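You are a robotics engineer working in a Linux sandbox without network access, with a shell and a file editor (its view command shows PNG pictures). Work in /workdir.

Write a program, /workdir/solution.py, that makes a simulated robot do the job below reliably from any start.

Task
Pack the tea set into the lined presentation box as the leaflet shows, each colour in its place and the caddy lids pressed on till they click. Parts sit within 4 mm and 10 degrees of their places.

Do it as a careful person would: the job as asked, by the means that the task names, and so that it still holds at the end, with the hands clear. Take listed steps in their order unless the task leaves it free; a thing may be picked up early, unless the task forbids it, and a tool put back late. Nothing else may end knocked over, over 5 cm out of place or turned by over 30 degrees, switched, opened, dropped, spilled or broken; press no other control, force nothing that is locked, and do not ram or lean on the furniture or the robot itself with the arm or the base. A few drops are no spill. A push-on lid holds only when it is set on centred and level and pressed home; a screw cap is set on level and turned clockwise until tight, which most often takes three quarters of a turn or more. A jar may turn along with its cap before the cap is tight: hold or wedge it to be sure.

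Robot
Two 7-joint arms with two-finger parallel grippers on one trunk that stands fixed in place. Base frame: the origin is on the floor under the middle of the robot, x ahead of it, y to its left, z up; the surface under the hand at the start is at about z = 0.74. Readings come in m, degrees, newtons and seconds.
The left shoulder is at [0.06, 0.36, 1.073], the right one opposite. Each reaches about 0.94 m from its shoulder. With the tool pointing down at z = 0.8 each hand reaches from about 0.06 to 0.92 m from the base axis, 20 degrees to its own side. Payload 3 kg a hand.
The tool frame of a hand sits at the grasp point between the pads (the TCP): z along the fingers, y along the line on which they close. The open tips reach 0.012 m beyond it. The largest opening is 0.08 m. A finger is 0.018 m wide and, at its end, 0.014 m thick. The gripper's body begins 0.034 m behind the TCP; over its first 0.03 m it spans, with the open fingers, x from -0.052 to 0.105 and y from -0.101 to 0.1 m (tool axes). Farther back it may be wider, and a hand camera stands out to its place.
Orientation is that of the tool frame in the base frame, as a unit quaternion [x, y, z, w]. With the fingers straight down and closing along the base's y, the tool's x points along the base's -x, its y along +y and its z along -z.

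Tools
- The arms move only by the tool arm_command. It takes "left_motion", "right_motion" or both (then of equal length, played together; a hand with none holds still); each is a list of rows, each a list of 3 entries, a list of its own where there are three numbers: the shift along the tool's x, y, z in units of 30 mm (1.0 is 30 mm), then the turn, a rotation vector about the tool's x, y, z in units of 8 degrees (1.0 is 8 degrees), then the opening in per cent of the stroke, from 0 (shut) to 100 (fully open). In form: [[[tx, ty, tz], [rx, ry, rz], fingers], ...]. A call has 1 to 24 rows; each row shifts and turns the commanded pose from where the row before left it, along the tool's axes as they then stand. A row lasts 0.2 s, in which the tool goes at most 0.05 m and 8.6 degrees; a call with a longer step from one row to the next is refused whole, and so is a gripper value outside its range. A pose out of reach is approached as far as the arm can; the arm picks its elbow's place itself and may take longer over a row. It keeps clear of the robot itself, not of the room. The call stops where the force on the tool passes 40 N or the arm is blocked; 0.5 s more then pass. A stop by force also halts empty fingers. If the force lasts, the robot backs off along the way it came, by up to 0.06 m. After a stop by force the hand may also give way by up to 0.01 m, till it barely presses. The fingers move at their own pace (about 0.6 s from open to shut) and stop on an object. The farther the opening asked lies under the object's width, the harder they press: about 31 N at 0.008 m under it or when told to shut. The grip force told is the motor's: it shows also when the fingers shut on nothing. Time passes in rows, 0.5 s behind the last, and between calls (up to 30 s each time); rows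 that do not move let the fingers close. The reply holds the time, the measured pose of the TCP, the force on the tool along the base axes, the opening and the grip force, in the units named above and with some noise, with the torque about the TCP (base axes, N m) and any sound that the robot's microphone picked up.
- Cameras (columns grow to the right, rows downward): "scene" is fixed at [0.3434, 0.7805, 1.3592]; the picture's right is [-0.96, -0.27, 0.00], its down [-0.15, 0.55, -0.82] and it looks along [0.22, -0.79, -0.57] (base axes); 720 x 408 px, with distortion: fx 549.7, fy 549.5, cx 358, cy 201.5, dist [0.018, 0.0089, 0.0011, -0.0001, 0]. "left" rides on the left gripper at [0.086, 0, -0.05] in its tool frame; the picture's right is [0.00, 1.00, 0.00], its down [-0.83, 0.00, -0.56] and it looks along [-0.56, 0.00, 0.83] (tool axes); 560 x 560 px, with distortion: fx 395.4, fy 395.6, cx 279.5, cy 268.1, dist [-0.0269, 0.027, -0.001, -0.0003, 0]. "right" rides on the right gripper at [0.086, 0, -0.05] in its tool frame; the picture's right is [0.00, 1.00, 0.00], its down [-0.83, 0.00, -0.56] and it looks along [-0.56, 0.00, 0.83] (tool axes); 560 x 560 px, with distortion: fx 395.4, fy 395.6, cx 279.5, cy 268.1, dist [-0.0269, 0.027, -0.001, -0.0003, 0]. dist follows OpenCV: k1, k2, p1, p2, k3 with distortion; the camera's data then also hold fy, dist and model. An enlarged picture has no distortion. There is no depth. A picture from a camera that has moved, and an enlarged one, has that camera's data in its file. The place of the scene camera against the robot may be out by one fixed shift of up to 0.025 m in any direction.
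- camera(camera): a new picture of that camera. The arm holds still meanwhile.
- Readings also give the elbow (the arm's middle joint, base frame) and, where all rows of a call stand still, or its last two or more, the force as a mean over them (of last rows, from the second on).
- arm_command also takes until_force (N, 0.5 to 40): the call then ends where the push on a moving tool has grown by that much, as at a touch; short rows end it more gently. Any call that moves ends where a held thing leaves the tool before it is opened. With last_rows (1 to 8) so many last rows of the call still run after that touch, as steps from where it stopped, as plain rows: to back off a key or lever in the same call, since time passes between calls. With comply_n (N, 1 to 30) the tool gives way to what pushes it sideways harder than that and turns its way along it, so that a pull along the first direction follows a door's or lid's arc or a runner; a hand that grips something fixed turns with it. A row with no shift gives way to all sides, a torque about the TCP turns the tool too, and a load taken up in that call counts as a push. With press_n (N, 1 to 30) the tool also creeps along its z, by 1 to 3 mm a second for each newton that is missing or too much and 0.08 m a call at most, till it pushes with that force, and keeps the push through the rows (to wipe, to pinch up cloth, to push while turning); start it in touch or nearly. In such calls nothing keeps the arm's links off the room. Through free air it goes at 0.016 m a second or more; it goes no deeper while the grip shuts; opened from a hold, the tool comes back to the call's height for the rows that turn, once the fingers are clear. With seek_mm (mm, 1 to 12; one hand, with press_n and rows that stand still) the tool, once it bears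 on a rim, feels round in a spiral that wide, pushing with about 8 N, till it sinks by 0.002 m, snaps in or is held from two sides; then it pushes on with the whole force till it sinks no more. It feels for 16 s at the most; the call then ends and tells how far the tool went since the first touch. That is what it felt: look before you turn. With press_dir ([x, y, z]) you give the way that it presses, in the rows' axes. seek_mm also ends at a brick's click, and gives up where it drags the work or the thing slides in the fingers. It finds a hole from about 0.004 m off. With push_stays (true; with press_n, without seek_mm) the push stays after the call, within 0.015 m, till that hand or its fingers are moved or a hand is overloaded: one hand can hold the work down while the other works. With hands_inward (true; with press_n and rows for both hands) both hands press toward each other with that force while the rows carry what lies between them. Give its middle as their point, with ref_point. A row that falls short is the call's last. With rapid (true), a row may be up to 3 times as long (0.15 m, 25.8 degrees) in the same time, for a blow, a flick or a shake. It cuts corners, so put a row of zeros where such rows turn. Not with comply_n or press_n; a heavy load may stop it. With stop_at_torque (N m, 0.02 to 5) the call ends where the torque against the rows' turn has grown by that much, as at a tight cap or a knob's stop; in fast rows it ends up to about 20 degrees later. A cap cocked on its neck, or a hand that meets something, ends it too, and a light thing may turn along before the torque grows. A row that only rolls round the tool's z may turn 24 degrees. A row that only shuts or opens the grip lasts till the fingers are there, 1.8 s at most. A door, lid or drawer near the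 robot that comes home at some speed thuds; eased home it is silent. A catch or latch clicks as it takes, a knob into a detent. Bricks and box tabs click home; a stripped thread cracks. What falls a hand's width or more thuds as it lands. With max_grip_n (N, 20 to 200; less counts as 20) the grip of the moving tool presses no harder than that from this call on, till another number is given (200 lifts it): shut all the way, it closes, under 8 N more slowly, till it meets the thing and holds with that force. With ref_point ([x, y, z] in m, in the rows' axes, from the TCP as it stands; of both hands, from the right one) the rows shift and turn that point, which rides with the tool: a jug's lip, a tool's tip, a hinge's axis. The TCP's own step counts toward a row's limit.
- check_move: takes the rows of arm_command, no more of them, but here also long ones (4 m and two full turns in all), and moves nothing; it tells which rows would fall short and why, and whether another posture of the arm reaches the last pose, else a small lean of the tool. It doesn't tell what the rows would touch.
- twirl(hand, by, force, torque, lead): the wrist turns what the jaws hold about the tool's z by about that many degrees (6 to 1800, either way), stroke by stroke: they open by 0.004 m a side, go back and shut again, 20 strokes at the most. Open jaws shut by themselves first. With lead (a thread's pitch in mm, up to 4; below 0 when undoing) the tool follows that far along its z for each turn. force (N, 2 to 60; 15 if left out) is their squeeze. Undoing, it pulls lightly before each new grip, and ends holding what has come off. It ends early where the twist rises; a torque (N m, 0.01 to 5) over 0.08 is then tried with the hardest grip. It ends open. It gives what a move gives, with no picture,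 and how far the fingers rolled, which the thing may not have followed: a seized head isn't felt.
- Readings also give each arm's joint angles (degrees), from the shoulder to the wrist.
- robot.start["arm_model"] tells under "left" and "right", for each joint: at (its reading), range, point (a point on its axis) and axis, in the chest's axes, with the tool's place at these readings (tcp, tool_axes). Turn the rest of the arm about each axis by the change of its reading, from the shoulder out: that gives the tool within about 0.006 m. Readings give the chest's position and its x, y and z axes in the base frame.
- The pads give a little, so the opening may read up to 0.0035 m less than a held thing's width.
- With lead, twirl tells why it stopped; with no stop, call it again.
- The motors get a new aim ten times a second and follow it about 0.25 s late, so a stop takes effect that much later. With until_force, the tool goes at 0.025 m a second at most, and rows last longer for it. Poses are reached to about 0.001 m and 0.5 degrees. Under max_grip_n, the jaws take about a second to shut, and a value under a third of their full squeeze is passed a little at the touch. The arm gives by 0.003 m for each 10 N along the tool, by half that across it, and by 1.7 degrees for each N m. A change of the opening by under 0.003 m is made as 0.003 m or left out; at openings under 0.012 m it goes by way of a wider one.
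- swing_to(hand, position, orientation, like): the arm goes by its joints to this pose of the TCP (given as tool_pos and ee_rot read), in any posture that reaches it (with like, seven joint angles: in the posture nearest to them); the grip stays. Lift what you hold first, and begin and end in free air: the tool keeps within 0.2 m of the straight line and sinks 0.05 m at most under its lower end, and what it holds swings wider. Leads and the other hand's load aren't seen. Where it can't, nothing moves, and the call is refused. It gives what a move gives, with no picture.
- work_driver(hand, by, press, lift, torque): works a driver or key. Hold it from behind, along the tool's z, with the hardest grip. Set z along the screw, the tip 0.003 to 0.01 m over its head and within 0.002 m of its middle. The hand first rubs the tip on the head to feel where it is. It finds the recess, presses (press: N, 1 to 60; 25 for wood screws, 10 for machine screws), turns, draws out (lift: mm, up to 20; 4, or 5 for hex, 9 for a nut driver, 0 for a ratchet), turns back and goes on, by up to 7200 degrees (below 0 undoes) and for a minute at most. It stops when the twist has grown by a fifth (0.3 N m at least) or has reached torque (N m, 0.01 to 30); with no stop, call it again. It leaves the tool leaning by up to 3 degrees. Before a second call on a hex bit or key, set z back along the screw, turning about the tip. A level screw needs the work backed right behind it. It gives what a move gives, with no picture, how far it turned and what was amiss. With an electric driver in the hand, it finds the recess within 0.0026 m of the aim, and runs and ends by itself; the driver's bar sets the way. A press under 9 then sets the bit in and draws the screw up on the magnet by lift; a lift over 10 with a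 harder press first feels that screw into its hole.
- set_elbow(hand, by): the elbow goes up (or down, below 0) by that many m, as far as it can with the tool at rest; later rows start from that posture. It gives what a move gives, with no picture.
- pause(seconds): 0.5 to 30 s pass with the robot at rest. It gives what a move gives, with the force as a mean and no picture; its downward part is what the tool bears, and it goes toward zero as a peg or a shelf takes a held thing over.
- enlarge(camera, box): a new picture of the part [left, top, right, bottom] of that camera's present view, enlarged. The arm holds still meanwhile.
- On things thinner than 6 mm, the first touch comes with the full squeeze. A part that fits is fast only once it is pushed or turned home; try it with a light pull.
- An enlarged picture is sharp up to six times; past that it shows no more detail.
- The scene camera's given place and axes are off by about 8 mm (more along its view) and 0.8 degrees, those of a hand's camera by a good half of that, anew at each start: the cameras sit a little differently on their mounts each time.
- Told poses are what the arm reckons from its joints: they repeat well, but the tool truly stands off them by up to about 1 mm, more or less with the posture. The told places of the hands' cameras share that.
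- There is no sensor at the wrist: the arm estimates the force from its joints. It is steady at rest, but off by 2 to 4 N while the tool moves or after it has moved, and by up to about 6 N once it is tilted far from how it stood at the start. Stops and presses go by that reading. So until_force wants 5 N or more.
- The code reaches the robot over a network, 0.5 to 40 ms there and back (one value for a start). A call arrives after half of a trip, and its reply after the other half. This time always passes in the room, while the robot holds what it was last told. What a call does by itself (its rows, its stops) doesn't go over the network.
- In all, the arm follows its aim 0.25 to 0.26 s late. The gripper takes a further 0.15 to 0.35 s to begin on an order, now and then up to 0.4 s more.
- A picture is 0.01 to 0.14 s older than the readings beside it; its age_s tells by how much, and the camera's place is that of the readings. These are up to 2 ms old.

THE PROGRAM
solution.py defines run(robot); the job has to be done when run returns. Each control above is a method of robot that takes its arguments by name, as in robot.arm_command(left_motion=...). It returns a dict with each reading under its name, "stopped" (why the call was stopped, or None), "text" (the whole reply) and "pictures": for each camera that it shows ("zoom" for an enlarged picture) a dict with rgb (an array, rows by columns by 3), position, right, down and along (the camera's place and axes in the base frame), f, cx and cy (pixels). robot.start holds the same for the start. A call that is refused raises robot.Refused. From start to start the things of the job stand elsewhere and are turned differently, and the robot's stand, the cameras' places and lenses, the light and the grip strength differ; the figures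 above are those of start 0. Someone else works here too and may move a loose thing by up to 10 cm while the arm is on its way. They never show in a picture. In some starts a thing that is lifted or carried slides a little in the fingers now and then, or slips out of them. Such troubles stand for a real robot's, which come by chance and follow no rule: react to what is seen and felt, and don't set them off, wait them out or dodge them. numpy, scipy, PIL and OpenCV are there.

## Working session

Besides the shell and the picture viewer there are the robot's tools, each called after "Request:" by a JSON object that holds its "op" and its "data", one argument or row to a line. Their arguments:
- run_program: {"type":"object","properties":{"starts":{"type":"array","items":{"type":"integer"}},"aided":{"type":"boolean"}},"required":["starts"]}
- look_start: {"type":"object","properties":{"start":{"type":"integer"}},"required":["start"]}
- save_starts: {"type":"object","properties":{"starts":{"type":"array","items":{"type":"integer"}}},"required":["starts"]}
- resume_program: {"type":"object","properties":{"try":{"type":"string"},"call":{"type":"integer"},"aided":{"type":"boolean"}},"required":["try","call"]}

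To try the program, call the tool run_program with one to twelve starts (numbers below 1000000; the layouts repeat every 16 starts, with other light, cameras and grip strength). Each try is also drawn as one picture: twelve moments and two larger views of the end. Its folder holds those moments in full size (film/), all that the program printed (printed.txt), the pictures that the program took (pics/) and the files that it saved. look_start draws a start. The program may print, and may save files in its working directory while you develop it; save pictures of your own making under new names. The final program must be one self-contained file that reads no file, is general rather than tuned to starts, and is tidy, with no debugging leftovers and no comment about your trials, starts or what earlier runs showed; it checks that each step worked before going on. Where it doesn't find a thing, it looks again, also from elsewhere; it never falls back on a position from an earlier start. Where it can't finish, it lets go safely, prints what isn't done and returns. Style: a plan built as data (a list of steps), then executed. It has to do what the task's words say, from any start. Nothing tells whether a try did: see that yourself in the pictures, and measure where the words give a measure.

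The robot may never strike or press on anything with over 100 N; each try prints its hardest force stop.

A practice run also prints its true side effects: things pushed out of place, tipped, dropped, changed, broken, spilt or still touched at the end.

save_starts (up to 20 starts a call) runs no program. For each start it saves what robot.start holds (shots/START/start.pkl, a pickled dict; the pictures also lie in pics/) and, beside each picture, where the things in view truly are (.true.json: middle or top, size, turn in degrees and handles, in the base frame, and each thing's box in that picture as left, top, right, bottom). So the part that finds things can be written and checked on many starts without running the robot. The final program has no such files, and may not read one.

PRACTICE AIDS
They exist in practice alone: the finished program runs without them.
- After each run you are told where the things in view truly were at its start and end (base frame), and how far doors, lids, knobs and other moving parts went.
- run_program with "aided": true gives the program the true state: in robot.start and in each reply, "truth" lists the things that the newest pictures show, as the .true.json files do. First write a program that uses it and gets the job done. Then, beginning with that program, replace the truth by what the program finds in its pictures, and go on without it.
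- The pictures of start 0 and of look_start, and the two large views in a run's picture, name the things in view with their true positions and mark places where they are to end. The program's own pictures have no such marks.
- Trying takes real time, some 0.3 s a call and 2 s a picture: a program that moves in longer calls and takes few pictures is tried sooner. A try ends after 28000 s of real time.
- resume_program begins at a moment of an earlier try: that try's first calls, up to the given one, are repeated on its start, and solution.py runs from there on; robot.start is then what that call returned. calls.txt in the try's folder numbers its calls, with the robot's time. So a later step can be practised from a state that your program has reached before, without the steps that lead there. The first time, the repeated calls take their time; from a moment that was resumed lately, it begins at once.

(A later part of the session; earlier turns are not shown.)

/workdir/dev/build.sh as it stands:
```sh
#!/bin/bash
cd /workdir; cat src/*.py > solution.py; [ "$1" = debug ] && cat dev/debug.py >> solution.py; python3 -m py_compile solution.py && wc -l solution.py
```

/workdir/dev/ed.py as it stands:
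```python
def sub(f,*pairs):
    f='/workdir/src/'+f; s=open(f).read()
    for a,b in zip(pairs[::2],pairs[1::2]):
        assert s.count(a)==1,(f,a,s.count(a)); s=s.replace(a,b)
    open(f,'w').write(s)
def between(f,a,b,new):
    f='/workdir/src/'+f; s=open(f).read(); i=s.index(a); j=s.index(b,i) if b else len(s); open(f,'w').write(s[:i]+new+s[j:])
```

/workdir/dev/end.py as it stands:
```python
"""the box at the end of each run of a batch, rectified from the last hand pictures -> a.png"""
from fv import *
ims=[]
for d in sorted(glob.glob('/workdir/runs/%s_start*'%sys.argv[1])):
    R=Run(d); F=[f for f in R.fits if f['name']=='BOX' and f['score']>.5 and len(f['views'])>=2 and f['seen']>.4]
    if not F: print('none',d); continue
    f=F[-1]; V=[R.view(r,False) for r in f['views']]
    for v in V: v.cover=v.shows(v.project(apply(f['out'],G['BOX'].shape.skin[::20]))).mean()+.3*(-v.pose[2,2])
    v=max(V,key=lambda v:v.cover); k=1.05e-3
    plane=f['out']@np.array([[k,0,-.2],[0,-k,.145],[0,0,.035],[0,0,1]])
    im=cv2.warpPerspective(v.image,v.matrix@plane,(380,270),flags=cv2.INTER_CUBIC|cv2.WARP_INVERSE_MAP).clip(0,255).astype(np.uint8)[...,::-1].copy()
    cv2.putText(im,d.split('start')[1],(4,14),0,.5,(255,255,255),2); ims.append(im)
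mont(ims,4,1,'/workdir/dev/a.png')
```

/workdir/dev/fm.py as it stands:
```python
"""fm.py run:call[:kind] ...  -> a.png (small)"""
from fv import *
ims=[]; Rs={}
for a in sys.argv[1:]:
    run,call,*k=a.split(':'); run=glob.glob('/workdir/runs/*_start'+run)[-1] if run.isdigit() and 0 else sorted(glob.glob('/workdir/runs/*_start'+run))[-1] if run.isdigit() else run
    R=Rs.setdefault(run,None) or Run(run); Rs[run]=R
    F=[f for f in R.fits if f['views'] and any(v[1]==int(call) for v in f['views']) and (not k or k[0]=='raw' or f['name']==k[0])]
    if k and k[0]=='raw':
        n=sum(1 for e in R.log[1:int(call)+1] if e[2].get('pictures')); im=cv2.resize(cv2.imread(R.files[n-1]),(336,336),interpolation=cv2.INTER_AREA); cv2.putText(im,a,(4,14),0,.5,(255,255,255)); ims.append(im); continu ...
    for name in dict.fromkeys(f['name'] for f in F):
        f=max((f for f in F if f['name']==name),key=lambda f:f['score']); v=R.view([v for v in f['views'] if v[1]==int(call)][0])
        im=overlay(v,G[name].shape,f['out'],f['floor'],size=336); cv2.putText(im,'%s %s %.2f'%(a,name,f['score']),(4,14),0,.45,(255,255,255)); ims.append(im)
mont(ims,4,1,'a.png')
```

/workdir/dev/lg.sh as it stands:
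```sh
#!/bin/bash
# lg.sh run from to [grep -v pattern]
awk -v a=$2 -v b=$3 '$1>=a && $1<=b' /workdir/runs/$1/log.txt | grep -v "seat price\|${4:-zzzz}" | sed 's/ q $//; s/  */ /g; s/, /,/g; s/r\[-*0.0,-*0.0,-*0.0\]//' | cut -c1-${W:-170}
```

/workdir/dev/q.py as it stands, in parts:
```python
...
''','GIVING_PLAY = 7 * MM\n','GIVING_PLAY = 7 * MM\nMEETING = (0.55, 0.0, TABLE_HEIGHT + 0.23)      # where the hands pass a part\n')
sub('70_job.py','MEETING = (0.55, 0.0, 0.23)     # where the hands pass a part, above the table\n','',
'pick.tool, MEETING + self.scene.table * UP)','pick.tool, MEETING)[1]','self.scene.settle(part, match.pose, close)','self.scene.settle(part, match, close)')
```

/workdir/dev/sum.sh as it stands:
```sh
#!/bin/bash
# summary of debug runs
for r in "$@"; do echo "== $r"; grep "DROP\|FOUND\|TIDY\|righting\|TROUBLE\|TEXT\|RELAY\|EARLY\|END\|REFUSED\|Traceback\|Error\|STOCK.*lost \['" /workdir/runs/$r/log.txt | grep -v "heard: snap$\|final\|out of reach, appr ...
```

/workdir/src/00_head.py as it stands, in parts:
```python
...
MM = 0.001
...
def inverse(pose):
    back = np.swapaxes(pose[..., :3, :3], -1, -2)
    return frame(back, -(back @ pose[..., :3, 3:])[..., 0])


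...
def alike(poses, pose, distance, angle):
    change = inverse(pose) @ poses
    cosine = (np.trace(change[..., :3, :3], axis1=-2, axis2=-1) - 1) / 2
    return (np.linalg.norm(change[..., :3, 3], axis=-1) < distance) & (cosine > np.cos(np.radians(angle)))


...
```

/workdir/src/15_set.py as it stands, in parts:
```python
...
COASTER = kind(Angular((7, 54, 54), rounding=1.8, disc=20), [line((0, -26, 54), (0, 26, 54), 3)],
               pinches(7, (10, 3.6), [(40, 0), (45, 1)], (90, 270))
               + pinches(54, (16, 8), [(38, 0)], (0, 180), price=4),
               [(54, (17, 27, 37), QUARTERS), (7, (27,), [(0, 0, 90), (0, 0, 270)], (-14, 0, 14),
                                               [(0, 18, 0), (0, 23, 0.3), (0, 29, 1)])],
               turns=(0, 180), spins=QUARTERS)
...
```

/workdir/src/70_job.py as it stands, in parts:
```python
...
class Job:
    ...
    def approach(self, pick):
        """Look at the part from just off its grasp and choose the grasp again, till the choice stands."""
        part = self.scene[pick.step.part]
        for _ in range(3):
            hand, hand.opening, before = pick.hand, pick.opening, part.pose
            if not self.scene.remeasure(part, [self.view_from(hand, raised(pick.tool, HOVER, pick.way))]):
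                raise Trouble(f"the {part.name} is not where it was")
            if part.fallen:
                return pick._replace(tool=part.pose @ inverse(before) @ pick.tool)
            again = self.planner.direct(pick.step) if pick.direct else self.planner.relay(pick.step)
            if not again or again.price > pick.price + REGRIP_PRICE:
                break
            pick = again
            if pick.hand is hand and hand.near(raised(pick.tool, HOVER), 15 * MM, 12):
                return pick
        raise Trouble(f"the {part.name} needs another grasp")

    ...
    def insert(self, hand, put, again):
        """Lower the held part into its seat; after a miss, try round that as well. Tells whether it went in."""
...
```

```bash
cd /workdir && python3 - <<'E'
import sys; sys.path.insert(0,'dev')
from ed import *
sub('70_job.py','''        for _ in range(3):
            hand, hand.opening, before = pick.hand, pick.opening, part.pose
''','''        for second_look in (False, True, True):
            hand, hand.opening, before = pick.hand, pick.opening, part.pose
''','''            if part.fallen:
                return pick._replace(tool=part.pose @ inverse(before) @ pick.tool)
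''','''            if part.fallen or (second_look or part.kind is COASTER) and alike(part.pose, before, 1.5 * MM, 2):
                return pick._replace(tool=part.pose @ inverse(before) @ pick.tool)
''')
E
dev/build.sh debug; N=12 W=120 dev/sum.sh 034_start14 034_start7 | grep -v RELAY | head -40;  W=130 dev/lg.sh 034_start7 318 345 "move\|BOX\|feel\|fit"
```

```text
2476 solution.py
== 034_start14
 107  221.2 @@ DROP beside red caddy 3.9 mm at 282, high 14.1
 224  444.0 @@ DROP beside black cup 4.8 mm at 314, high 2.3
 239  479.8 @@ DROP beside white cup 3.0 mm at 335, high 1.9
 250  506.3 !! TROUBLE the coaster 1 needs another grasp
 256  523.0 !! TROUBLE the coaster 1 needs another grasp
 262  538.1 !! TROUBLE the coaster 1 needs another grasp
 268  554.8 !! TROUBLE the coaster 2 needs another grasp
 293  616.6 @@ DROP beside coaster 2 3.1 mm at 90, high 14.0
 302  630.7 !! TROUBLE the coaster 2 does not sit right
 310  654.5   righting Put price 4.4 0.0s
 344  727.0 @@ DROP beside coaster 4 4.1 mm at 90, high 13.9
== 034_start7
  48  102.3 @@ DROP beside pitcher 4.1 mm at 247, high 11.1
  78  166.4 @@ DROP beside strainer 3.1 mm at 207, high 0.8
 228  463.1 @@ DROP beside pink cup 4.7 mm at 315, high 6.9
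 282  572.8 @@ DROP beside coaster 3 3.7 mm at 90, high 13.9
 291  586.6 !! TROUBLE the coaster 3 does not sit right
 334  686.9 STOCK 0s table 0.74 lost ['coaster 3'] box [0.6328, -0.1015, 0.7398]
 343  733.7 == FOUND coaster 3 [0.6239, -0.2137, 0.7839] lean 17
 351  764.2   righting Put price 4.9 0.0s
 367  800.6 END real 840 cpu 225
 328 670.8 >> find
 334 686.9 STOCK 0s table 0.74 lost ['coaster 3'] box [0.6328,-0.1015,0.7398]
 334 686.9 pin coaster 3 [0.632,-0.206,0.765] score 0.56 [0.655,-0.207,0.776] lean 83 n 212 9.3s
 334 686.9 pin coaster 3 [0.644,-0.246,0.765] score 0.00 8.7s
 334 686.9 pin coaster 3 [0.656,-0.182,0.765] score 0.60 [0.656,-0.202,0.778] lean 85 n 219 8.2s
 334 686.9 pin coaster 3 [0.664,-0.218,0.765] score 0.00 10.1s
 334 686.9 pin coaster 3 [0.612,-0.234,0.765] score 0.89 [0.632,-0.214,0.809] lean 163 n 199 9.0s
 334 686.9 pin coaster 3 [0.6,-0.194,0.765] score 0.62 [0.631,-0.214,0.811] lean 145 n 224 9.7s
 334 686.9 pin coaster 3 [0.676,-0.258,0.765] score 0.00 11.9s
 334 686.9 pin coaster 3 [0.64,-0.31,0.765] score 0.62 [0.672,-0.365,0.741] lean 75 n 505 12.1s
 334 686.9 pin coaster 3 [0.544,-0.146,0.765] score 0.00 10.6s
 343 733.7 pin coaster 3 [0.624,-0.213,0.784] score 0.87 [0.632,-0.213,0.809] lean 163 n 329 13.5s
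 343 733.7 == FOUND coaster 3 [0.6239,-0.2137,0.7839] lean 17
 343 733.7 == TIDY coaster 3 right RELAY price 15.3 [0.612,-0.213,0.817] [180.0,2.0,0.0] open 13.0 1.6s
```

Request:
{"op": "run_program", "data": {
  "starts": [112,113,114,115,116,117,118,119,120,121,122,123]
}}

```text
start 112: the program ran to its end; ended at 929 s after 444 calls; force stops 0; side effects: none; picture: runs/035_start112/film.png
truly, at the start (base frame, m): lined presentation box middle [0.685, 0.054, 0.759], turned -89.0 degrees; tasting cup middle [0.455, 0.055, 0.754], turned -105.0 degrees; tasting cup middle [0.586, 0.305, 0.754], turned 178.0 degrees; tasting cup middle [0.669, 0.343, 0.754], turned 99.0 degrees; tasting cup middle [0.427, 0.256, 0.754], turned 124.0 degrees; tasting cup middle [0.764, 0.277, 0.754], turned 84.0 degrees; tasting cup middle [0.528, -0.057, 0.754], turned 177.0 degrees; little teapot middle [0.863, 0.345, 0.765], turned -167.0 degrees; little teapot lid middle [0.846, 0.233, 0.754], turned 108.0 degrees; sharing pitcher middle [0.844, 0.126, 0.764], turned -174.0 degrees; tea strainer middle [0.85, 0.01, 0.75], turned 90.0 degrees; sample caddy middle [0.477, -0.299, 0.765], turned -88.0 degrees; sample caddy middle [0.553, -0.298, 0.765], turned 145.0 degrees; cup coaster middle [0.75, -0.174, 0.772], turned -80.0 degrees; cup coaster middle [0.755, -0.199, 0.772], turned -80.0 degrees; cup coaster middle [0.759, -0.223, 0.772], turned -80.0 degrees
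truly, at the end (base frame, m): lined presentation box middle [0.685, 0.054, 0.759], turned -89.0 degrees; tasting cup middle [0.67, 0.182, 0.764], turned 165.0 degrees; tasting cup middle [0.672, 0.117, 0.764], turned -135.0 degrees; tasting cup middle [0.674, 0.053, 0.764], turned 89.0 degrees; tasting cup middle [0.608, 0.18, 0.764], turned -114.0 degrees; tasting cup middle [0.611, 0.116, 0.764], turned 130.0 degrees; tasting cup middle [0.612, 0.052, 0.764], turned 53.0 degrees; little teapot middle [0.748, 0.089, 0.775], turned -89.0 degrees; little teapot lid middle [0.75, 0.083, 0.804], turned -91.0 degrees; sharing pitcher middle [0.751, -0.007, 0.774], turned -178.0 degrees; tea strainer middle [0.752, -0.007, 0.796], turned -8.0 degrees; sample caddy middle [0.747, 0.186, 0.775], turned -153.0 degrees; sample caddy middle [0.752, -0.076, 0.775], turned -154.0 degrees; cup coaster middle [0.68, -0.034, 0.777], turned 91.0 degrees; cup coaster middle [0.68, -0.059, 0.777], turned -89.0 degrees; cup coaster middle [0.679, -0.008, 0.777], turned -89.0 degrees
the red caddy slipped out of the fingers
The tea set is packed.

start 113: the program ran to its end; ended at 760 s after 377 calls; force stops 0; side effects: none; picture: runs/035_start113/film.png
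truly, at the start (base frame, m): lined presentation box middle [0.691, 0.044, 0.759], turned -90.0 degrees; tasting cup middle [0.522, 0.086, 0.754], turned 163.0 degrees; tasting cup middle [0.499, 0.341, 0.754], turned -54.0 degrees; tasting cup middle [0.704, 0.351, 0.754], turned 114.0 degrees; tasting cup middle [0.462, 0.185, 0.754], turned -92.0 degrees; tasting cup middle [0.786, 0.267, 0.754], turned -27.0 degrees; tasting cup middle [0.489, -0.053, 0.754], turned -126.0 degrees; little teapot middle [0.901, 0.339, 0.765], turned 135.0 degrees; little teapot lid middle [0.573, 0.297, 0.754], turned -94.0 degrees; sharing pitcher middle [0.847, 0.149, 0.764], turned 173.0 degrees; tea strainer middle [0.905, -0.248, 0.75], turned 47.0 degrees; sample caddy middle [0.618, -0.22, 0.765], turned -75.0 degrees; sample caddy middle [0.474, -0.277, 0.765], turned -169.0 degrees; cup coaster middle [0.768, -0.222, 0.772], turned -102.0 degrees; cup coaster middle [0.763, -0.246, 0.772], turned -102.0 degrees; cup coaster middle [0.758, -0.271, 0.772], turned -102.0 degrees
truly, at the end (base frame, m): lined presentation box middle [0.691, 0.045, 0.759], turned -91.0 degrees; tasting cup middle [0.681, 0.173, 0.764], turned 73.0 degrees; tasting cup middle [0.68, 0.108, 0.764], turned -55.0 degrees; tasting cup middle [0.68, 0.044, 0.764], turned 123.0 degrees; little teapot middle [0.757, 0.08, 0.775], turned -90.0 degrees; little teapot lid middle [0.758, 0.073, 0.804], turned -88.0 degrees; sample caddy middle [0.757, 0.175, 0.775], turned 20.0 degrees; sample caddy middle [0.754, -0.086, 0.775], turned 131.0 degrees; cup coaster middle [0.681, -0.092, 0.777], turned -89.0 degrees; bamboo tea scoop middle [0.612, -0.053, 0.76], turned -91.0 degrees; sample caddy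 lid middle [0.757, 0.175, 0.803], turned 162.0 degrees; sample caddy lid middle [0.754, -0.086, 0.804], turned 67.0 degrees; show cup middle [0.595, -0.48, 0.754], turned 90.0 degrees; show cup middle [0.595, -0.4, 0.754], turned 90.0 degrees; bud vase middle [0.675, -0.4, 0.78], turned 90.0 degrees; show cup middle [0.675, -0.48, 0.754], turned 90.0 degrees
the strainer could not be gripped
The tea set is packed.

start 114: the program ran to its end; ended at 705 s after 350 calls; force stops 0; side effects: none; picture: runs/035_start114/film.png
truly, at the start (base frame, m): lined presentation box middle [0.68, 0.05, 0.759], turned -90.0 degrees; tasting cup middle [0.689, 0.34, 0.754], turned 94.0 degrees; tasting cup middle [0.505, 0.306, 0.754], turned -113.0 degrees; tasting cup middle [0.775, 0.286, 0.754], turned -105.0 degrees; tasting cup middle [0.518, 0.079, 0.754], turned -142.0 degrees; tasting cup middle [0.415, 0.092, 0.754], turned 156.0 degrees; tasting cup middle [0.695, 0.264, 0.754], turned 92.0 degrees; little teapot middle [0.906, 0.369, 0.765], turned -5.0 degrees; little teapot lid middle [0.631, 0.278, 0.754], turned -13.0 degrees; sharing pitcher middle [0.843, 0.133, 0.764], turned -179.0 degrees; tea strainer middle [0.839, -0.002, 0.75], turned 94.0 degrees; sample caddy middle [0.655, -0.185, 0.765], turned -140.0 degrees; sample caddy middle [0.635, -0.278, 0.765], turned 103.0 degrees; cup coaster middle [0.748, -0.201, 0.772], turned -83.0 degrees; cup coaster middle [0.751, -0.226, 0.772], turned -83.0 degrees; cup coaster middle [0.754, -0.251, 0.772], turned -83.0 degrees
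truly, at the end (base frame, m): lined presentation box middle [0.68, 0.05, 0.759], turned -90.0 degrees; tasting cup middle [0.668, 0.179, 0.764], turned 4.0 degrees; tasting cup middle [0.669, 0.114, 0.764], turned -124.0 degrees; tasting cup middle [0.667, 0.049, 0.764], turned -105.0 degrees; tasting cup middle [0.606, 0.178, 0.764], turned 177.0 degrees; tasting cup middle [0.606, 0.114, 0.764], turned 151.0 degrees; tasting cup middle [0.605, 0.05, 0.764], turned 167.0 degrees; little teapot middle [0.744, 0.085, 0.775], turned -90.0 degrees; little teapot lid middle [0.745, 0.078, 0.804], turned -89.0 degrees; sharing pitcher middle [0.744, -0.012, 0.774], turned -179.0 degrees; tea strainer middle [0.744, -0.012, 0.796], turned -36.0 degrees; sample caddy middle [0.744, 0.181, 0.775], turned -45.0 degrees; sample caddy middle [0.745, -0.08, 0.775], turned 53.0 degrees; cup coaster middle [0.672, -0.012, 0.777], turned -90.0 degrees; cup coaster middle [0.672, -0.087, 0.777], turned -90.0 degrees; cup coaster middle [0.671, -0.036, 0.777], turned 90.0 degrees
The tea set is packed.

start 115: the program ran to its end; ended at 717 s after 357 calls; force stops 0; side effects: none; picture: runs/035_start115/film.png
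truly, at the start (base frame, m): lined presentation box middle [0.669, -0.047, 0.759], turned -87.0 degrees; tasting cup middle [0.424, 0.235, 0.754], turned 58.0 degrees; tasting cup middle [0.457, -0.072, 0.754], turned 173.0 degrees; tasting cup middle [0.574, 0.202, 0.754], turned -26.0 degrees; tasting cup middle [0.655, 0.27, 0.754], turned -70.0 degrees; tasting cup middle [0.748, 0.218, 0.754], turned 89.0 degrees; tasting cup middle [0.674, 0.188, 0.754], turned -155.0 degrees; little teapot middle [0.937, 0.239, 0.765], turned -105.0 degrees; little teapot lid middle [0.791, 0.284, 0.754], turned 109.0 degrees; sharing pitcher middle [0.846, -0.185, 0.764], turned 89.0 degrees; tea strainer middle [0.846, -0.087, 0.75], turned 88.0 degrees; sample caddy middle [0.612, -0.327, 0.765], turned -88.0 degrees; sample caddy middle [0.427, -0.235, 0.765], turned 52.0 degrees; cup coaster middle [0.779, -0.283, 0.772], turned -82.0 degrees; cup coaster middle [0.783, -0.307, 0.772], turned -82.0 degrees; cup coaster middle [0.786, -0.332, 0.772], turned -82.0 degrees
truly, at the end (base frame, m): lined presentation box middle [0.669, -0.046, 0.759], turned -87.0 degrees; tasting cup middle [0.654, 0.016, 0.764], turned -150.0 degrees; tasting cup middle [0.657, -0.047, 0.764], turned -33.0 degrees; tasting cup middle [0.589, 0.077, 0.764], turned -108.0 degrees; tasting cup middle [0.591, 0.013, 0.764], turned 147.0 degrees; tasting cup middle [0.595, -0.05, 0.764], turned -146.0 degrees; little teapot middle [0.731, -0.006, 0.775], turned -87.0 degrees; little teapot lid middle [0.733, -0.012, 0.804], turned -87.0 degrees; sharing pitcher middle [0.738, -0.106, 0.774], turned -177.0 degrees; tea strainer middle [0.739, -0.106, 0.796], turned -34.0 degrees; sample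 caddy middle [0.741, -0.174, 0.775], turned 46.0 degrees; cup coaster middle [0.667, -0.133, 0.777], turned -87.0 degrees; cup coaster middle [0.668, -0.159, 0.777], turned -87.0 degrees; cup coaster middle [0.664, -0.108, 0.777], turned 93.0 degrees; cup coaster middle [0.669, -0.184, 0.777], turned -87.0 degrees; bamboo tea scoop middle [0.597, -0.149, 0.76], turned -87.0 degrees
The tea set is packed.

start 116: the program ran to its end; ended at 817 s after 414 calls; force stops 0; side effects: none; picture: runs/035_start116/film.png
truly, at the start (base frame, m): lined presentation box middle [0.68, 0.05, 0.759], turned -90.0 degrees; tasting cup middle [0.646, 0.359, 0.754], turned 33.0 degrees; tasting cup middle [0.433, 0.246, 0.754], turned -170.0 degrees; tasting cup middle [0.732, 0.35, 0.754], turned -136.0 degrees; tasting cup middle [0.522, 0.268, 0.754], turned 161.0 degrees; tasting cup middle [0.838, 0.199, 0.754], turned 70.0 degrees; tasting cup middle [0.457, 0.081, 0.754], turned -158.0 degrees; little teapot middle [0.834, 0.305, 0.765], turned -75.0 degrees; little teapot lid middle [0.939, 0.351, 0.754], turned -95.0 degrees; sharing pitcher middle [0.845, 0.097, 0.764], turned 7.0 degrees; tea strainer middle [0.84, -0.009, 0.75], turned 99.0 degrees; sample caddy middle [0.7, -0.244, 0.765], turned -176.0 degrees; sample caddy middle [0.81, -0.315, 0.765], turned 179.0 degrees; cup coaster middle [0.78, -0.171, 0.772], turned -87.0 degrees; cup coaster middle [0.782, -0.196, 0.772], turned -87.0 degrees; cup coaster middle [0.783, -0.221, 0.772], turned -87.0 degrees
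truly, at the end (base frame, m): lined presentation box middle [0.68, 0.05, 0.759], turned -90.0 degrees; tasting cup middle [0.668, 0.177, 0.764], turned -57.0 degrees; tasting cup middle [0.668, 0.114, 0.764], turned -95.0 degrees; tasting cup middle [0.668, 0.049, 0.764], turned -142.0 degrees; tasting cup middle [0.606, 0.177, 0.764], turned 121.0 degrees; tasting cup middle [0.606, 0.113, 0.764], turned 54.0 degrees; tasting cup middle [0.605, 0.05, 0.764], turned -152.0 degrees; little teapot middle [0.745, 0.085, 0.775], turned -91.0 degrees; little teapot lid middle [0.745, 0.077, 0.804], turned -91.0 degrees; sharing pitcher middle [0.744, -0.013, 0.774], turned 179.0 degrees; tea strainer middle [0.745, -0.013, 0.796], turned -21.0 degrees; sample caddy middle [0.744, 0.181, 0.775], turned -114.0 degrees; sample caddy middle [0.744, -0.08, 0.775], turned 180.0 degrees; cup coaster middle [0.672, -0.037, 0.777], turned -90.0 degrees; cup coaster middle [0.673, -0.062, 0.777], turned -90.0 degrees; cup coaster middle [0.672, -0.012, 0.777], turned -90.0 degrees
the red caddy slipped out of the fingers
the scoop did not go in
The tea set is packed.

start 117: the program ran to its end; ended at 804 s after 388 calls; force stops 0; side effects: none; picture: runs/035_start117/film.png
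truly, at the start (base frame, m): lined presentation box middle [0.63, 0.0, 0.759], turned -90.0 degrees; tasting cup middle [0.413, 0.175, 0.754], turned 46.0 degrees; tasting cup middle [0.631, 0.303, 0.754], turned -153.0 degrees; tasting cup middle [0.704, 0.211, 0.754], turned 93.0 degrees; tasting cup middle [0.536, 0.266, 0.754], turned -164.0 degrees; tasting cup middle [0.864, 0.298, 0.754], turned 134.0 degrees; tasting cup middle [0.402, 0.26, 0.754], turned -12.0 degrees; little teapot middle [0.73, 0.307, 0.765], turned -61.0 degrees; little teapot lid middle [0.785, 0.093, 0.754], turned -92.0 degrees; sharing pitcher middle [0.799, 0.034, 0.764], turned 179.0 degrees; tea strainer middle [0.794, -0.141, 0.75], turned 77.0 degrees; sample caddy middle [0.406, -0.151, 0.765], turned 160.0 degrees; sample caddy middle [0.437, -0.074, 0.765], turned -118.0 degrees; cup coaster middle [0.708, -0.235, 0.772], turned -95.0 degrees; cup coaster middle [0.706, -0.26, 0.772], turned -95.0 degrees; cup coaster middle [0.704, -0.284, 0.772], turned -95.0 degrees
truly, at the end (base frame, m): lined presentation box middle [0.63, 0.0, 0.759], turned -90.0 degrees; tasting cup middle [0.619, 0.129, 0.764], turned -39.0 degrees; tasting cup middle [0.618, 0.063, 0.764], turned -178.0 degrees; tasting cup middle [0.619, 0.0, 0.764], turned 53.0 degrees; tasting cup middle [0.556, 0.128, 0.764], turned 156.0 degrees; tasting cup middle [0.555, 0.065, 0.764], turned 109.0 degrees; tasting cup middle [0.556, 0.0, 0.764], turned 47.0 degrees; little teapot middle [0.694, 0.034, 0.775], turned -90.0 degrees; little teapot lid middle [0.693, 0.028, 0.804], turned -86.0 degrees; sharing pitcher middle [0.694, -0.061, 0.774], turned -179.0 degrees; tea strainer middle [0.695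, -0.061, 0.796], turned 52.0 degrees; sample caddy middle [0.695, 0.132, 0.775], turned -151.0 degrees; sample caddy middle [0.695, -0.13, 0.775], turned 155.0 degrees; cup coaster middle [0.622, -0.086, 0.777], turned -90.0 degrees; cup coaster middle [0.622, -0.112, 0.777], turned -90.0 degrees; cup coaster middle [0.623, -0.061, 0.777], turned -90.0 degrees
the green caddy slipped out of the fingers
The tea set is packed.

start 118: the program ran to its end; ended at 680 s after 328 calls; force stops 0; side effects: none; picture: runs/035_start118/film.png
truly, at the start (base frame, m): lined presentation box middle [0.517, -0.06, 0.759], turned 170.0 degrees; tasting cup middle [0.673, 0.186, 0.754], turned 179.0 degrees; tasting cup middle [0.598, 0.149, 0.754], turned -173.0 degrees; tasting cup middle [0.509, 0.169, 0.754], turned 5.0 degrees; tasting cup middle [0.593, 0.222, 0.754], turned 165.0 degrees; tasting cup middle [0.78, -0.038, 0.754], turned -92.0 degrees; tasting cup middle [0.383, 0.176, 0.754], turned 37.0 degrees; little teapot middle [0.847, 0.235, 0.765], turned 55.0 degrees; little teapot lid middle [0.818, 0.042, 0.754], turned 76.0 degrees; sharing pitcher middle [0.77, 0.134, 0.764], turned -12.0 degrees; tea strainer middle [0.85, -0.09, 0.75], turned 90.0 degrees; sample caddy middle [0.545, -0.308, 0.765], turned 124.0 degrees; sample caddy middle [0.931, -0.357, 0.765], turned 51.0 degrees; cup coaster middle [0.815, -0.262, 0.772], turned -112.0 degrees; cup coaster middle [0.805, -0.285, 0.772], turned -112.0 degrees; cup coaster middle [0.796, -0.309, 0.772], turned -112.0 degrees
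truly, at the end (base frame, m): lined presentation box middle [0.517, -0.06, 0.759], turned 170.0 degrees; tasting cup middle [0.645, -0.072, 0.764], turned 88.0 degrees; tasting cup middle [0.582, -0.061, 0.764], turned 171.0 degrees; tasting cup middle [0.52, -0.048, 0.764], turned -20.0 degrees; tasting cup middle [0.657, -0.011, 0.764], turned -126.0 degrees; tasting cup middle [0.594, 0.0, 0.764], turned -47.0 degrees; tasting cup middle [0.53, 0.013, 0.764], turned 117.0 degrees; little teapot middle [0.539, -0.129, 0.775], turned 168.0 degrees; little teapot lid middle [0.534, -0.127, 0.804], turned 170.0 degrees; sharing pitcher middle [0.444, -0.114, 0.774], turned 80.0 degrees; tea strainer middle [0.443, -0.115, 0.796], turned -106.0 degrees; sample caddy middle [0.635, -0.148, 0.775], turned 124.0 degrees; sample caddy middle [0.376, -0.1, 0.775], turned -95.0 degrees; cup coaster middle [0.384, -0.028, 0.777], turned 169.0 degrees; cup coaster middle [0.458, -0.042, 0.777], turned 169.0 degrees; cup coaster middle [0.433, -0.036, 0.777], turned -10.0 degrees
The tea set is packed.

start 119: the program ran to its end; ended at 684 s after 339 calls; force stops 0; side effects: none; picture: runs/035_start119/film.png
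truly, at the start (base frame, m): lined presentation box middle [0.632, -0.1, 0.759], turned -90.0 degrees; tasting cup middle [0.333, 0.086, 0.754], turned 46.0 degrees; tasting cup middle [0.586, 0.146, 0.754], turned -45.0 degrees; tasting cup middle [0.404, -0.011, 0.754], turned 11.0 degrees; tasting cup middle [0.475, 0.111, 0.754], turned 180.0 degrees; tasting cup middle [0.696, 0.122, 0.754], turned 116.0 degrees; tasting cup middle [0.46, -0.09, 0.754], turned -24.0 degrees; little teapot middle [0.837, 0.189, 0.765], turned 51.0 degrees; little teapot lid middle [0.782, 0.056, 0.754], turned -159.0 degrees; sharing pitcher middle [0.797, -0.03, 0.764], turned -73.0 degrees; tea strainer middle [0.465, -0.251, 0.75], turned 18.0 degrees; sample caddy middle [0.526, -0.386, 0.765], turned 170.0 degrees; sample caddy middle [0.391, -0.366, 0.765], turned -73.0 degrees; cup coaster middle [0.663, -0.31, 0.772], turned -81.0 degrees; cup coaster middle [0.667, -0.334, 0.772], turned -81.0 degrees; cup coaster middle [0.671, -0.359, 0.772], turned -81.0 degrees
truly, at the end (base frame, m): lined presentation box middle [0.632, -0.1, 0.759], turned -90.0 degrees; tasting cup middle [0.619, 0.028, 0.764], turned 96.0 degrees; tasting cup middle [0.62, -0.035, 0.764], turned -55.0 degrees; tasting cup middle [0.621, -0.1, 0.764], turned 6.0 degrees; tasting cup middle [0.557, 0.027, 0.764], turned 140.0 degrees; tasting cup middle [0.558, -0.037, 0.764], turned 142.0 degrees; tasting cup middle [0.558, -0.101, 0.764], turned 36.0 degrees; little teapot middle [0.697, -0.066, 0.776], turned -90.0 degrees; little teapot lid middle [0.697, -0.075, 0.805], turned -89.0 degrees; sharing pitcher middle [0.697, -0.161, 0.774], turned -178.0 degrees; tea strainer middle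 [0.696, -0.161, 0.796], turned 38.0 degrees; sample caddy middle [0.695, 0.032, 0.775], turned -130.0 degrees; sample caddy middle [0.697, -0.23, 0.775], turned -52.0 degrees; cup coaster middle [0.625, -0.162, 0.777], turned -90.0 degrees; cup coaster middle [0.625, -0.212, 0.777], turned -90.0 degrees; cup coaster middle [0.626, -0.237, 0.777], turned -90.0 degrees
The tea set is packed.

start 120: the program ran to its end; ended at 646 s after 332 calls; force stops 0; side effects: none; picture: runs/035_start120/film.png
truly, at the start (base frame, m): lined presentation box middle [0.63, 0.0, 0.759], turned -90.0 degrees; tasting cup middle [0.493, 0.305, 0.754], turned -120.0 degrees; tasting cup middle [0.578, 0.304, 0.754], turned 73.0 degrees; tasting cup middle [0.762, 0.275, 0.754], turned 110.0 degrees; tasting cup middle [0.39, 0.119, 0.754], turned 55.0 degrees; tasting cup middle [0.468, 0.116, 0.754], turned -104.0 degrees; tasting cup middle [0.582, 0.221, 0.754], turned -12.0 degrees; little teapot middle [0.853, 0.279, 0.765], turned -106.0 degrees; little teapot lid middle [0.69, 0.231, 0.754], turned 107.0 degrees; sharing pitcher middle [0.789, 0.038, 0.764], turned 160.0 degrees; tea strainer middle [0.8, -0.04, 0.75], turned 90.0 degrees; sample caddy middle [0.423, -0.014, 0.765], turned 62.0 degrees; sample caddy middle [0.374, -0.142, 0.765], turned 58.0 degrees; cup coaster middle [0.633, -0.252, 0.772], turned -92.0 degrees; cup coaster middle [0.632, -0.277, 0.772], turned -92.0 degrees; cup coaster middle [0.631, -0.302, 0.772], turned -92.0 degrees
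truly, at the end (base frame, m): lined presentation box middle [0.63, 0.0, 0.759], turned -90.0 degrees; tasting cup middle [0.618, 0.128, 0.764], turned 151.0 degrees; tasting cup middle [0.618, 0.064, 0.764], turned 118.0 degrees; tasting cup middle [0.619, 0.0, 0.764], turned 110.0 degrees; tasting cup middle [0.555, 0.129, 0.764], turned 55.0 degrees; tasting cup middle [0.557, 0.064, 0.764], turned -110.0 degrees; tasting cup middle [0.555, 0.001, 0.764], turned 18.0 degrees; little teapot middle [0.694, 0.035, 0.775], turned -90.0 degrees; little teapot lid middle [0.693, 0.029, 0.804], turned -90.0 degrees; sharing pitcher middle [0.695, -0.061, 0.774], turned 179.0 degrees; tea strainer middle [0.695, -0.061, 0.796], turned 75.0 degrees; sample caddy middle [0.695, 0.132, 0.775], turned 31.0 degrees; sample caddy middle [0.695, -0.131, 0.775], turned 106.0 degrees; cup coaster middle [0.621, -0.112, 0.777], turned -90.0 degrees; cup coaster middle [0.622, -0.086, 0.777], turned -90.0 degrees; cup coaster middle [0.622, -0.061, 0.777], turned -90.0 degrees
The tea set is packed.

start 121: the program ran to its end; ended at 737 s after 383 calls; force stops 0; side effects: none; picture: runs/035_start121/film.png
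truly, at the start (base frame, m): lined presentation box middle [0.63, 0.1, 0.759], turned -90.0 degrees; tasting cup middle [0.786, 0.153, 0.754], turned -27.0 degrees; tasting cup middle [0.384, 0.188, 0.754], turned 96.0 degrees; tasting cup middle [0.64, 0.398, 0.754], turned 132.0 degrees; tasting cup middle [0.409, 0.098, 0.754], turned -78.0 degrees; tasting cup middle [0.534, 0.335, 0.754], turned -140.0 degrees; tasting cup middle [0.69, 0.316, 0.754], turned -109.0 degrees; little teapot middle [0.826, 0.4, 0.765], turned 57.0 degrees; little teapot lid middle [0.461, 0.176, 0.754], turned -111.0 degrees; sharing pitcher middle [0.795, 0.252, 0.764], turned 166.0 degrees; tea strainer middle [0.858, -0.185, 0.75], turned -116.0 degrees; sample caddy middle [0.476, 0.02, 0.765], turned -88.0 degrees; sample caddy middle [0.511, -0.153, 0.765], turned -167.0 degrees; cup coaster middle [0.722, -0.146, 0.772], turned -98.0 degrees; cup coaster middle [0.719, -0.171, 0.772], turned -98.0 degrees; cup coaster middle [0.716, -0.196, 0.772], turned -98.0 degrees
truly, at the end (base frame, m): lined presentation box middle [0.63, 0.1, 0.759], turned -90.0 degrees; tasting cup middle [0.619, 0.229, 0.764], turned 34.0 degrees; tasting cup middle [0.618, 0.164, 0.764], turned 131.0 degrees; tasting cup middle [0.618, 0.101, 0.764], turned 142.0 degrees; tasting cup middle [0.557, 0.227, 0.764], turned -118.0 degrees; tasting cup middle [0.556, 0.165, 0.764], turned -134.0 degrees; tasting cup middle [0.556, 0.101, 0.764], turned 2.0 degrees; little teapot middle [0.695, 0.135, 0.775], turned -90.0 degrees; little teapot lid middle [0.695, 0.129, 0.804], turned -89.0 degrees; sharing pitcher middle [0.693, 0.038, 0.774], turned 179.0 degrees; tea strainer middle [0.694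, 0.039, 0.796], turned -115.0 degrees; sample caddy middle [0.694, 0.231, 0.775], turned -48.0 degrees; sample caddy middle [0.694, -0.031, 0.775], turned -105.0 degrees; cup coaster middle [0.622, 0.038, 0.777], turned -90.0 degrees; cup coaster middle [0.622, -0.012, 0.777], turned -90.0 degrees; cup coaster middle [0.622, -0.036, 0.777], turned -90.0 degrees
The tea set is packed.

start 122: the program ran to its end; ended at 612 s after 315 calls; force stops 0; side effects: none; picture: runs/035_start122/film.png
truly, at the start (base frame, m): lined presentation box middle [0.63, 0.0, 0.759], turned -90.0 degrees; tasting cup middle [0.437, 0.126, 0.754], turned -138.0 degrees; tasting cup middle [0.449, 0.236, 0.754], turned -76.0 degrees; tasting cup middle [0.679, 0.259, 0.754], turned 86.0 degrees; tasting cup middle [0.561, 0.22, 0.754], turned -9.0 degrees; tasting cup middle [0.773, 0.216, 0.754], turned -104.0 degrees; tasting cup middle [0.603, 0.303, 0.754], turned 0.0 degrees; little teapot middle [0.88, 0.301, 0.765], turned -80.0 degrees; little teapot lid middle [0.793, 0.145, 0.754], turned -115.0 degrees; sharing pitcher middle [0.8, 0.065, 0.764], turned -179.0 degrees; tea strainer middle [0.787, -0.099, 0.75], turned 93.0 degrees; sample caddy middle [0.372, -0.125, 0.765], turned -4.0 degrees; sample caddy middle [0.452, -0.204, 0.765], turned -18.0 degrees; cup coaster middle [0.597, -0.217, 0.772], turned -89.0 degrees; cup coaster middle [0.598, -0.242, 0.772], turned -89.0 degrees; cup coaster middle [0.598, -0.267, 0.772], turned -89.0 degrees
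truly, at the end (base frame, m): lined presentation box middle [0.63, 0.0, 0.759], turned -90.0 degrees; tasting cup middle [0.618, 0.129, 0.764], turned -48.0 degrees; tasting cup middle [0.617, 0.064, 0.764], turned -62.0 degrees; tasting cup middle [0.618, 0.001, 0.764], turned 85.0 degrees; tasting cup middle [0.556, 0.128, 0.764], turned 10.0 degrees; tasting cup middle [0.557, 0.065, 0.764], turned -98.0 degrees; tasting cup middle [0.557, 0.0, 0.764], turned -16.0 degrees; little teapot middle [0.694, 0.035, 0.775], turned -90.0 degrees; little teapot lid middle [0.694, 0.028, 0.804], turned -90.0 degrees; sharing pitcher middle [0.694, -0.062, 0.774], turned 179.0 degrees; tea strainer middle [0.695, -0.061, 0.796], turned 109.0 degrees; sample caddy middle [0.694, 0.132, 0.775], turned 37.0 degrees; sample caddy middle [0.694, -0.132, 0.775], turned 43.0 degrees; cup coaster middle [0.622, -0.086, 0.777], turned -90.0 degrees; cup coaster middle [0.622, -0.137, 0.777], turned -90.0 degrees; cup coaster middle [0.622, -0.111, 0.777], turned -90.0 degrees
The tea set is packed.

start 123: the program ran to its end; ended at 726 s after 362 calls; force stops 0; side effects: none; picture: runs/035_start123/film.png
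truly, at the start (base frame, m): lined presentation box middle [0.68, -0.05, 0.759], turned -90.0 degrees; tasting cup middle [0.62, 0.156, 0.754], turned 91.0 degrees; tasting cup middle [0.528, -0.144, 0.754], turned -179.0 degrees; tasting cup middle [0.764, 0.272, 0.754], turned 10.0 degrees; tasting cup middle [0.658, 0.227, 0.754], turned -161.0 degrees; tasting cup middle [0.745, 0.179, 0.754], turned 81.0 degrees; tasting cup middle [0.434, 0.115, 0.754], turned -66.0 degrees; little teapot middle [0.853, 0.239, 0.765], turned 71.0 degrees; little teapot lid middle [0.833, 0.096, 0.754], turned 92.0 degrees; sharing pitcher middle [0.84, 0.006, 0.764], turned 106.0 degrees; tea strainer middle [0.838, -0.115, 0.75], turned 95.0 degrees; sample caddy middle [0.522, 0.091, 0.765], turned 125.0 degrees; sample caddy middle [0.584, -0.32, 0.765], turned -85.0 degrees; cup coaster middle [0.762, -0.252, 0.772], turned -87.0 degrees; cup coaster middle [0.763, -0.277, 0.772], turned -87.0 degrees; cup coaster middle [0.764, -0.302, 0.772], turned -87.0 degrees
truly, at the end (base frame, m): lined presentation box middle [0.68, -0.049, 0.759], turned -90.0 degrees; tasting cup middle [0.669, 0.08, 0.764], turned 100.0 degrees; tasting cup middle [0.668, 0.015, 0.764], turned -143.0 degrees; tasting cup middle [0.669, -0.049, 0.764], turned 20.0 degrees; tasting cup middle [0.607, 0.079, 0.764], turned 159.0 degrees; tasting cup middle [0.607, 0.015, 0.764], turned 66.0 degrees; tasting cup middle [0.607, -0.049, 0.764], turned -70.0 degrees; little teapot middle [0.744, -0.015, 0.775], turned -91.0 degrees; little teapot lid middle [0.744, -0.021, 0.804], turned -92.0 degrees; sharing pitcher middle [0.744, -0.112, 0.774], turned 180.0 degrees; tea strainer middle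 [0.744, -0.112, 0.796], turned 95.0 degrees; sample caddy middle [0.744, 0.081, 0.775], turned 174.0 degrees; sample caddy middle [0.745, -0.18, 0.775], turned -25.0 degrees; cup coaster middle [0.672, -0.136, 0.777], turned -90.0 degrees; cup coaster middle [0.671, -0.187, 0.777], turned -90.0 degrees; cup coaster middle [0.673, -0.161, 0.777], turned -90.0 degrees
the white cup could not be gripped
The tea set is packed.
```

```bash
cd /workdir; python3 dev/end.py 035; for s in 113 123 116; do N=12 W=130 dev/sum.sh 035_start$s | grep -v "RELAY"; done
```

```text
== 035_start113
  77  166.1 !! TROUBLE the strainer could not be gripped
  86  181.4 STOCK 0s table 0.74 lost ['strainer'] box [0.6916, 0.0449, 0.7402]
  96  204.1 == FOUND strainer [0.8961, -0.3265, 0.75] lean 0
 377  759.7 END real 816 cpu 87
== 035_start123
 191  387.5 !! TROUBLE the white cup could not be gripped
 198  400.2 STOCK 0s table 0.74 lost ['white cup'] box [0.6797, -0.0502, 0.7399]
 207  417.4 == FOUND white cup [0.6751, 0.235, 0.7538] lean 0
 362  726.2 END real 771 cpu 101
== 035_start116
 143  288.7    TEXT stopped in row 5 (left hand): the held thing left the tool; the commanded pose is now the measured one
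 143  288.7 !! TROUBLE the red caddy slipped out of the fingers
 152  305.1 STOCK 0s table 0.74 lost ['red caddy'] box [0.6805, 0.0501, 0.7397]
 161  320.2 == FOUND red caddy [0.4503, -0.075, 0.765] lean 0
 375  736.5 !! TROUBLE the scoop did not go in
 414  817.4 END real 906 cpu 92
```

View /workdir/dev/a.png

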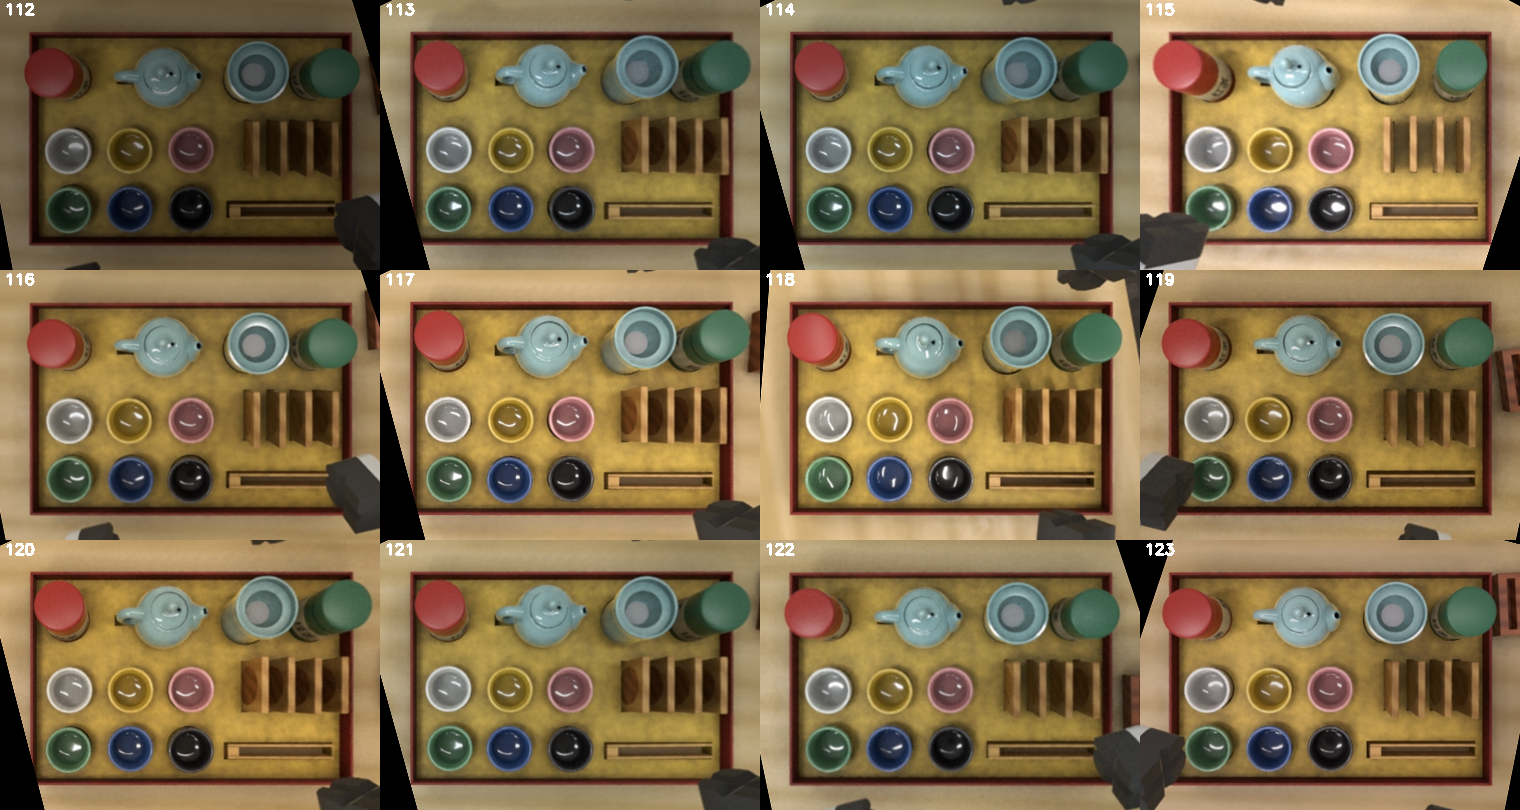

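```bash
cd /workdir; ls runs/035_start119; for s in 119 115 122; do echo "== $s"; grep -n "CHOOSE teapot\|CHOOSE pot lid" runs/035_start$s/log.txt | cut -c1-130; done; n=$(grep "CHOOSE teapot" runs/035_start119/log.txt | tail -1 | awk '{print $1}'); W=140 dev/lg.sh 035_start119 $((n+1)) $((n+14)) "zzz" | sed 's/ q \[.*//'
```

```text
calls.txt
film
film.png
fits.pkl
log.txt
pics
printed.txt
rec.pkl
solution.py
== 119
46:  52  108.8 == CHOOSE teapot left direct price 2.4 [0.841, 0.193, 0.77] [3.0, 7.0, -0.0] open 79.2  0.1s
97:  82  173.5 == CHOOSE pot lid left direct price 1.4 [0.784, 0.055, 0.768] [-9.0, -0.0, 0.0] open 26.5  0.0s
== 115
42:  51  107.2 == CHOOSE teapot left RELAY price 19.8 [0.925, 0.231, 0.77] [-173.0, -36.0, 10.0] open 80.0 rough 0.6s
58:  66  145.9 == CHOOSE teapot left direct price 1.0 [0.42, 0.075, 0.768] [-50.0, -0.0, 0.0] open 79.2  0.1s
125: 105  223.9 == CHOOSE pot lid left direct price 0.9 [0.792, 0.283, 0.768] [-1.0, -0.0, 0.0] open 26.5  0.0s
== 122
44:  53  109.3 == CHOOSE teapot left direct price 6.6 [0.882, 0.295, 0.77] [-20.0, 14.0, -0.0] open 79.2  0.2s
93:  82  167.1 == CHOOSE pot lid left direct price 0.9 [0.794, 0.146, 0.768] [-5.0, -0.0, 0.0] open 26.5  0.0s
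 53 112.6 r move n13 z 339.3 err [-1.1,0.8,-0.7] 0.4deg w 61.9 F [0.2,1.4,0.6]
 54 116.7 l move n17 z 98.1 err [0.1,1.6,-1.4] 0.2deg w 80.0 F [-1.0,-2.2,-0.4]
 55 116.7 fit TEAPOT pic [55] score 0.74 seen 1.00 d[-0.8,-0.7,0.0] r[0.0,0.0,0.1]
 55 116.7 final teapot left direct price 1.5 [0.841,0.192,0.77] [3.0,7.0,0.0] open 79.2 0.4s
 56 119.4 l feel n10 z 55.7 err [-0.7,-0.3,0.2] 0.4deg w 80.0 F [-0.2,-0.1,-0.4]
 57 122.0 l feel n10 z 29.1 err [0.6,0.1,-0.4] 0.3deg w 80.0 F [0.0,-2.0,0.1]
 58 123.6 l move n1 z 29.1 err [0.1,0.1,0.0] 0.0deg w 60.4 F [-0.1,-2.0,-0.3]
 59 125.2 l move n5 z 58.9 err [0.2,-0.4,-0.2] 0.0deg w 60.4 F [1.2,-0.3,-2.7]
 61 131.7 l move n27 z 81.1 err [-0.4,0.2,0.1] 0.2deg w 60.4 F [-0.4,-0.2,-1.7]
 62 131.7 fit TEAPOT pic [62] score 0.74 seen 0.44 held d[1.3,0.1,-1.1] r[0.1,0.5,0.8]
 62 131.7 fit held of 8 d[-1.1,1.3,0.9] r[0.4,0.4,-0.8]
 62 131.7 fit BOX pic [62] score 0.93 seen 0.07 d[-0.9,-0.6,0.4] 
 63 133.9 l feel n6 z 57.6 err [0.1,0.5,-0.5] 0.3deg w 60.4 F [0.8,-1.3,-1.7]
 64 137.1 l feel n12 STOP z 40.1 err [0.3,-0.6,4.5] 0.5deg w 60.4 F [-0.7,-1.5,-1.2]
 65 138.5 l move n1 z 40.2 err [0.1,0.2,0.1] 0.6deg w 69.4 F [-0.2,-0.4,-1.2]
 66 140.7 l move n8 z 109.8 err [-0.7,0.4,-0.4] 0.0deg w 69.4 F [-0.6,-2.5,-1.4]
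```

```bash
cd /workdir/dev; python3 fm.py 035_start119:55 035_start119:62:TEAPOT 035_start119:67:TEAPOT 035_start119:62:raw 035_start119:67:raw 035_start122:63:TEAPOT; grep -h "fit TEAPOT" ../runs/035_start119/log.txt | cut -c1-130
```

```text
  55  116.7       fit TEAPOT pic [55] score 0.74 seen 1.00 d[-0.8, -0.7, 0.0] r[0.0, 0.0, 0.1]
  62  131.7       fit TEAPOT pic [62] score 0.74 seen 0.44 held d[1.3, 0.1, -1.1] r[0.1, 0.5, 0.8]
  67  140.7       fit TEAPOT pic [67] score 0.68 seen 1.00 d[2.9, 0.4, 0.0] r[0.0, 0.0, 2.3]
  67  140.7       fit TEAPOT pic [67] score 0.82 seen 1.00 d[0.5, 2.6, -1.3] r[1.5, 2.0, 0.5]
  67  140.7       fit TEAPOT pic [67] score 0.78 seen 1.00 d[-0.0, 0.1, -0.0] r[0.1, -0.1, 1.1]
  67  140.7       fit TEAPOT pic [67] score 0.83 seen 1.00 d[0.5, 2.6, -5.3] r[1.4, 2.0, 0.6]
  67  140.7       fit TEAPOT pic [67] score 0.78 seen 1.00 d[-0.0, 0.1, -0.1] r[0.0, -0.1, 1.0]
  67  140.7       fit TEAPOT pic [67] score 0.50 seen 1.00 d[-1.0, 3.2, -1.5] r[-2.4, -0.6, -2.4]
  91  192.3       fit TEAPOT pic [91] score 0.86 seen 0.68 d[0.7, 0.0, 0.4] r[0.0, -0.0, -0.4]
  91  192.3       fit TEAPOT pic [91] score 0.69 seen 0.74 d[0.1, 0.1, -0.1] r[0.1, -0.0, 2.1]
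```

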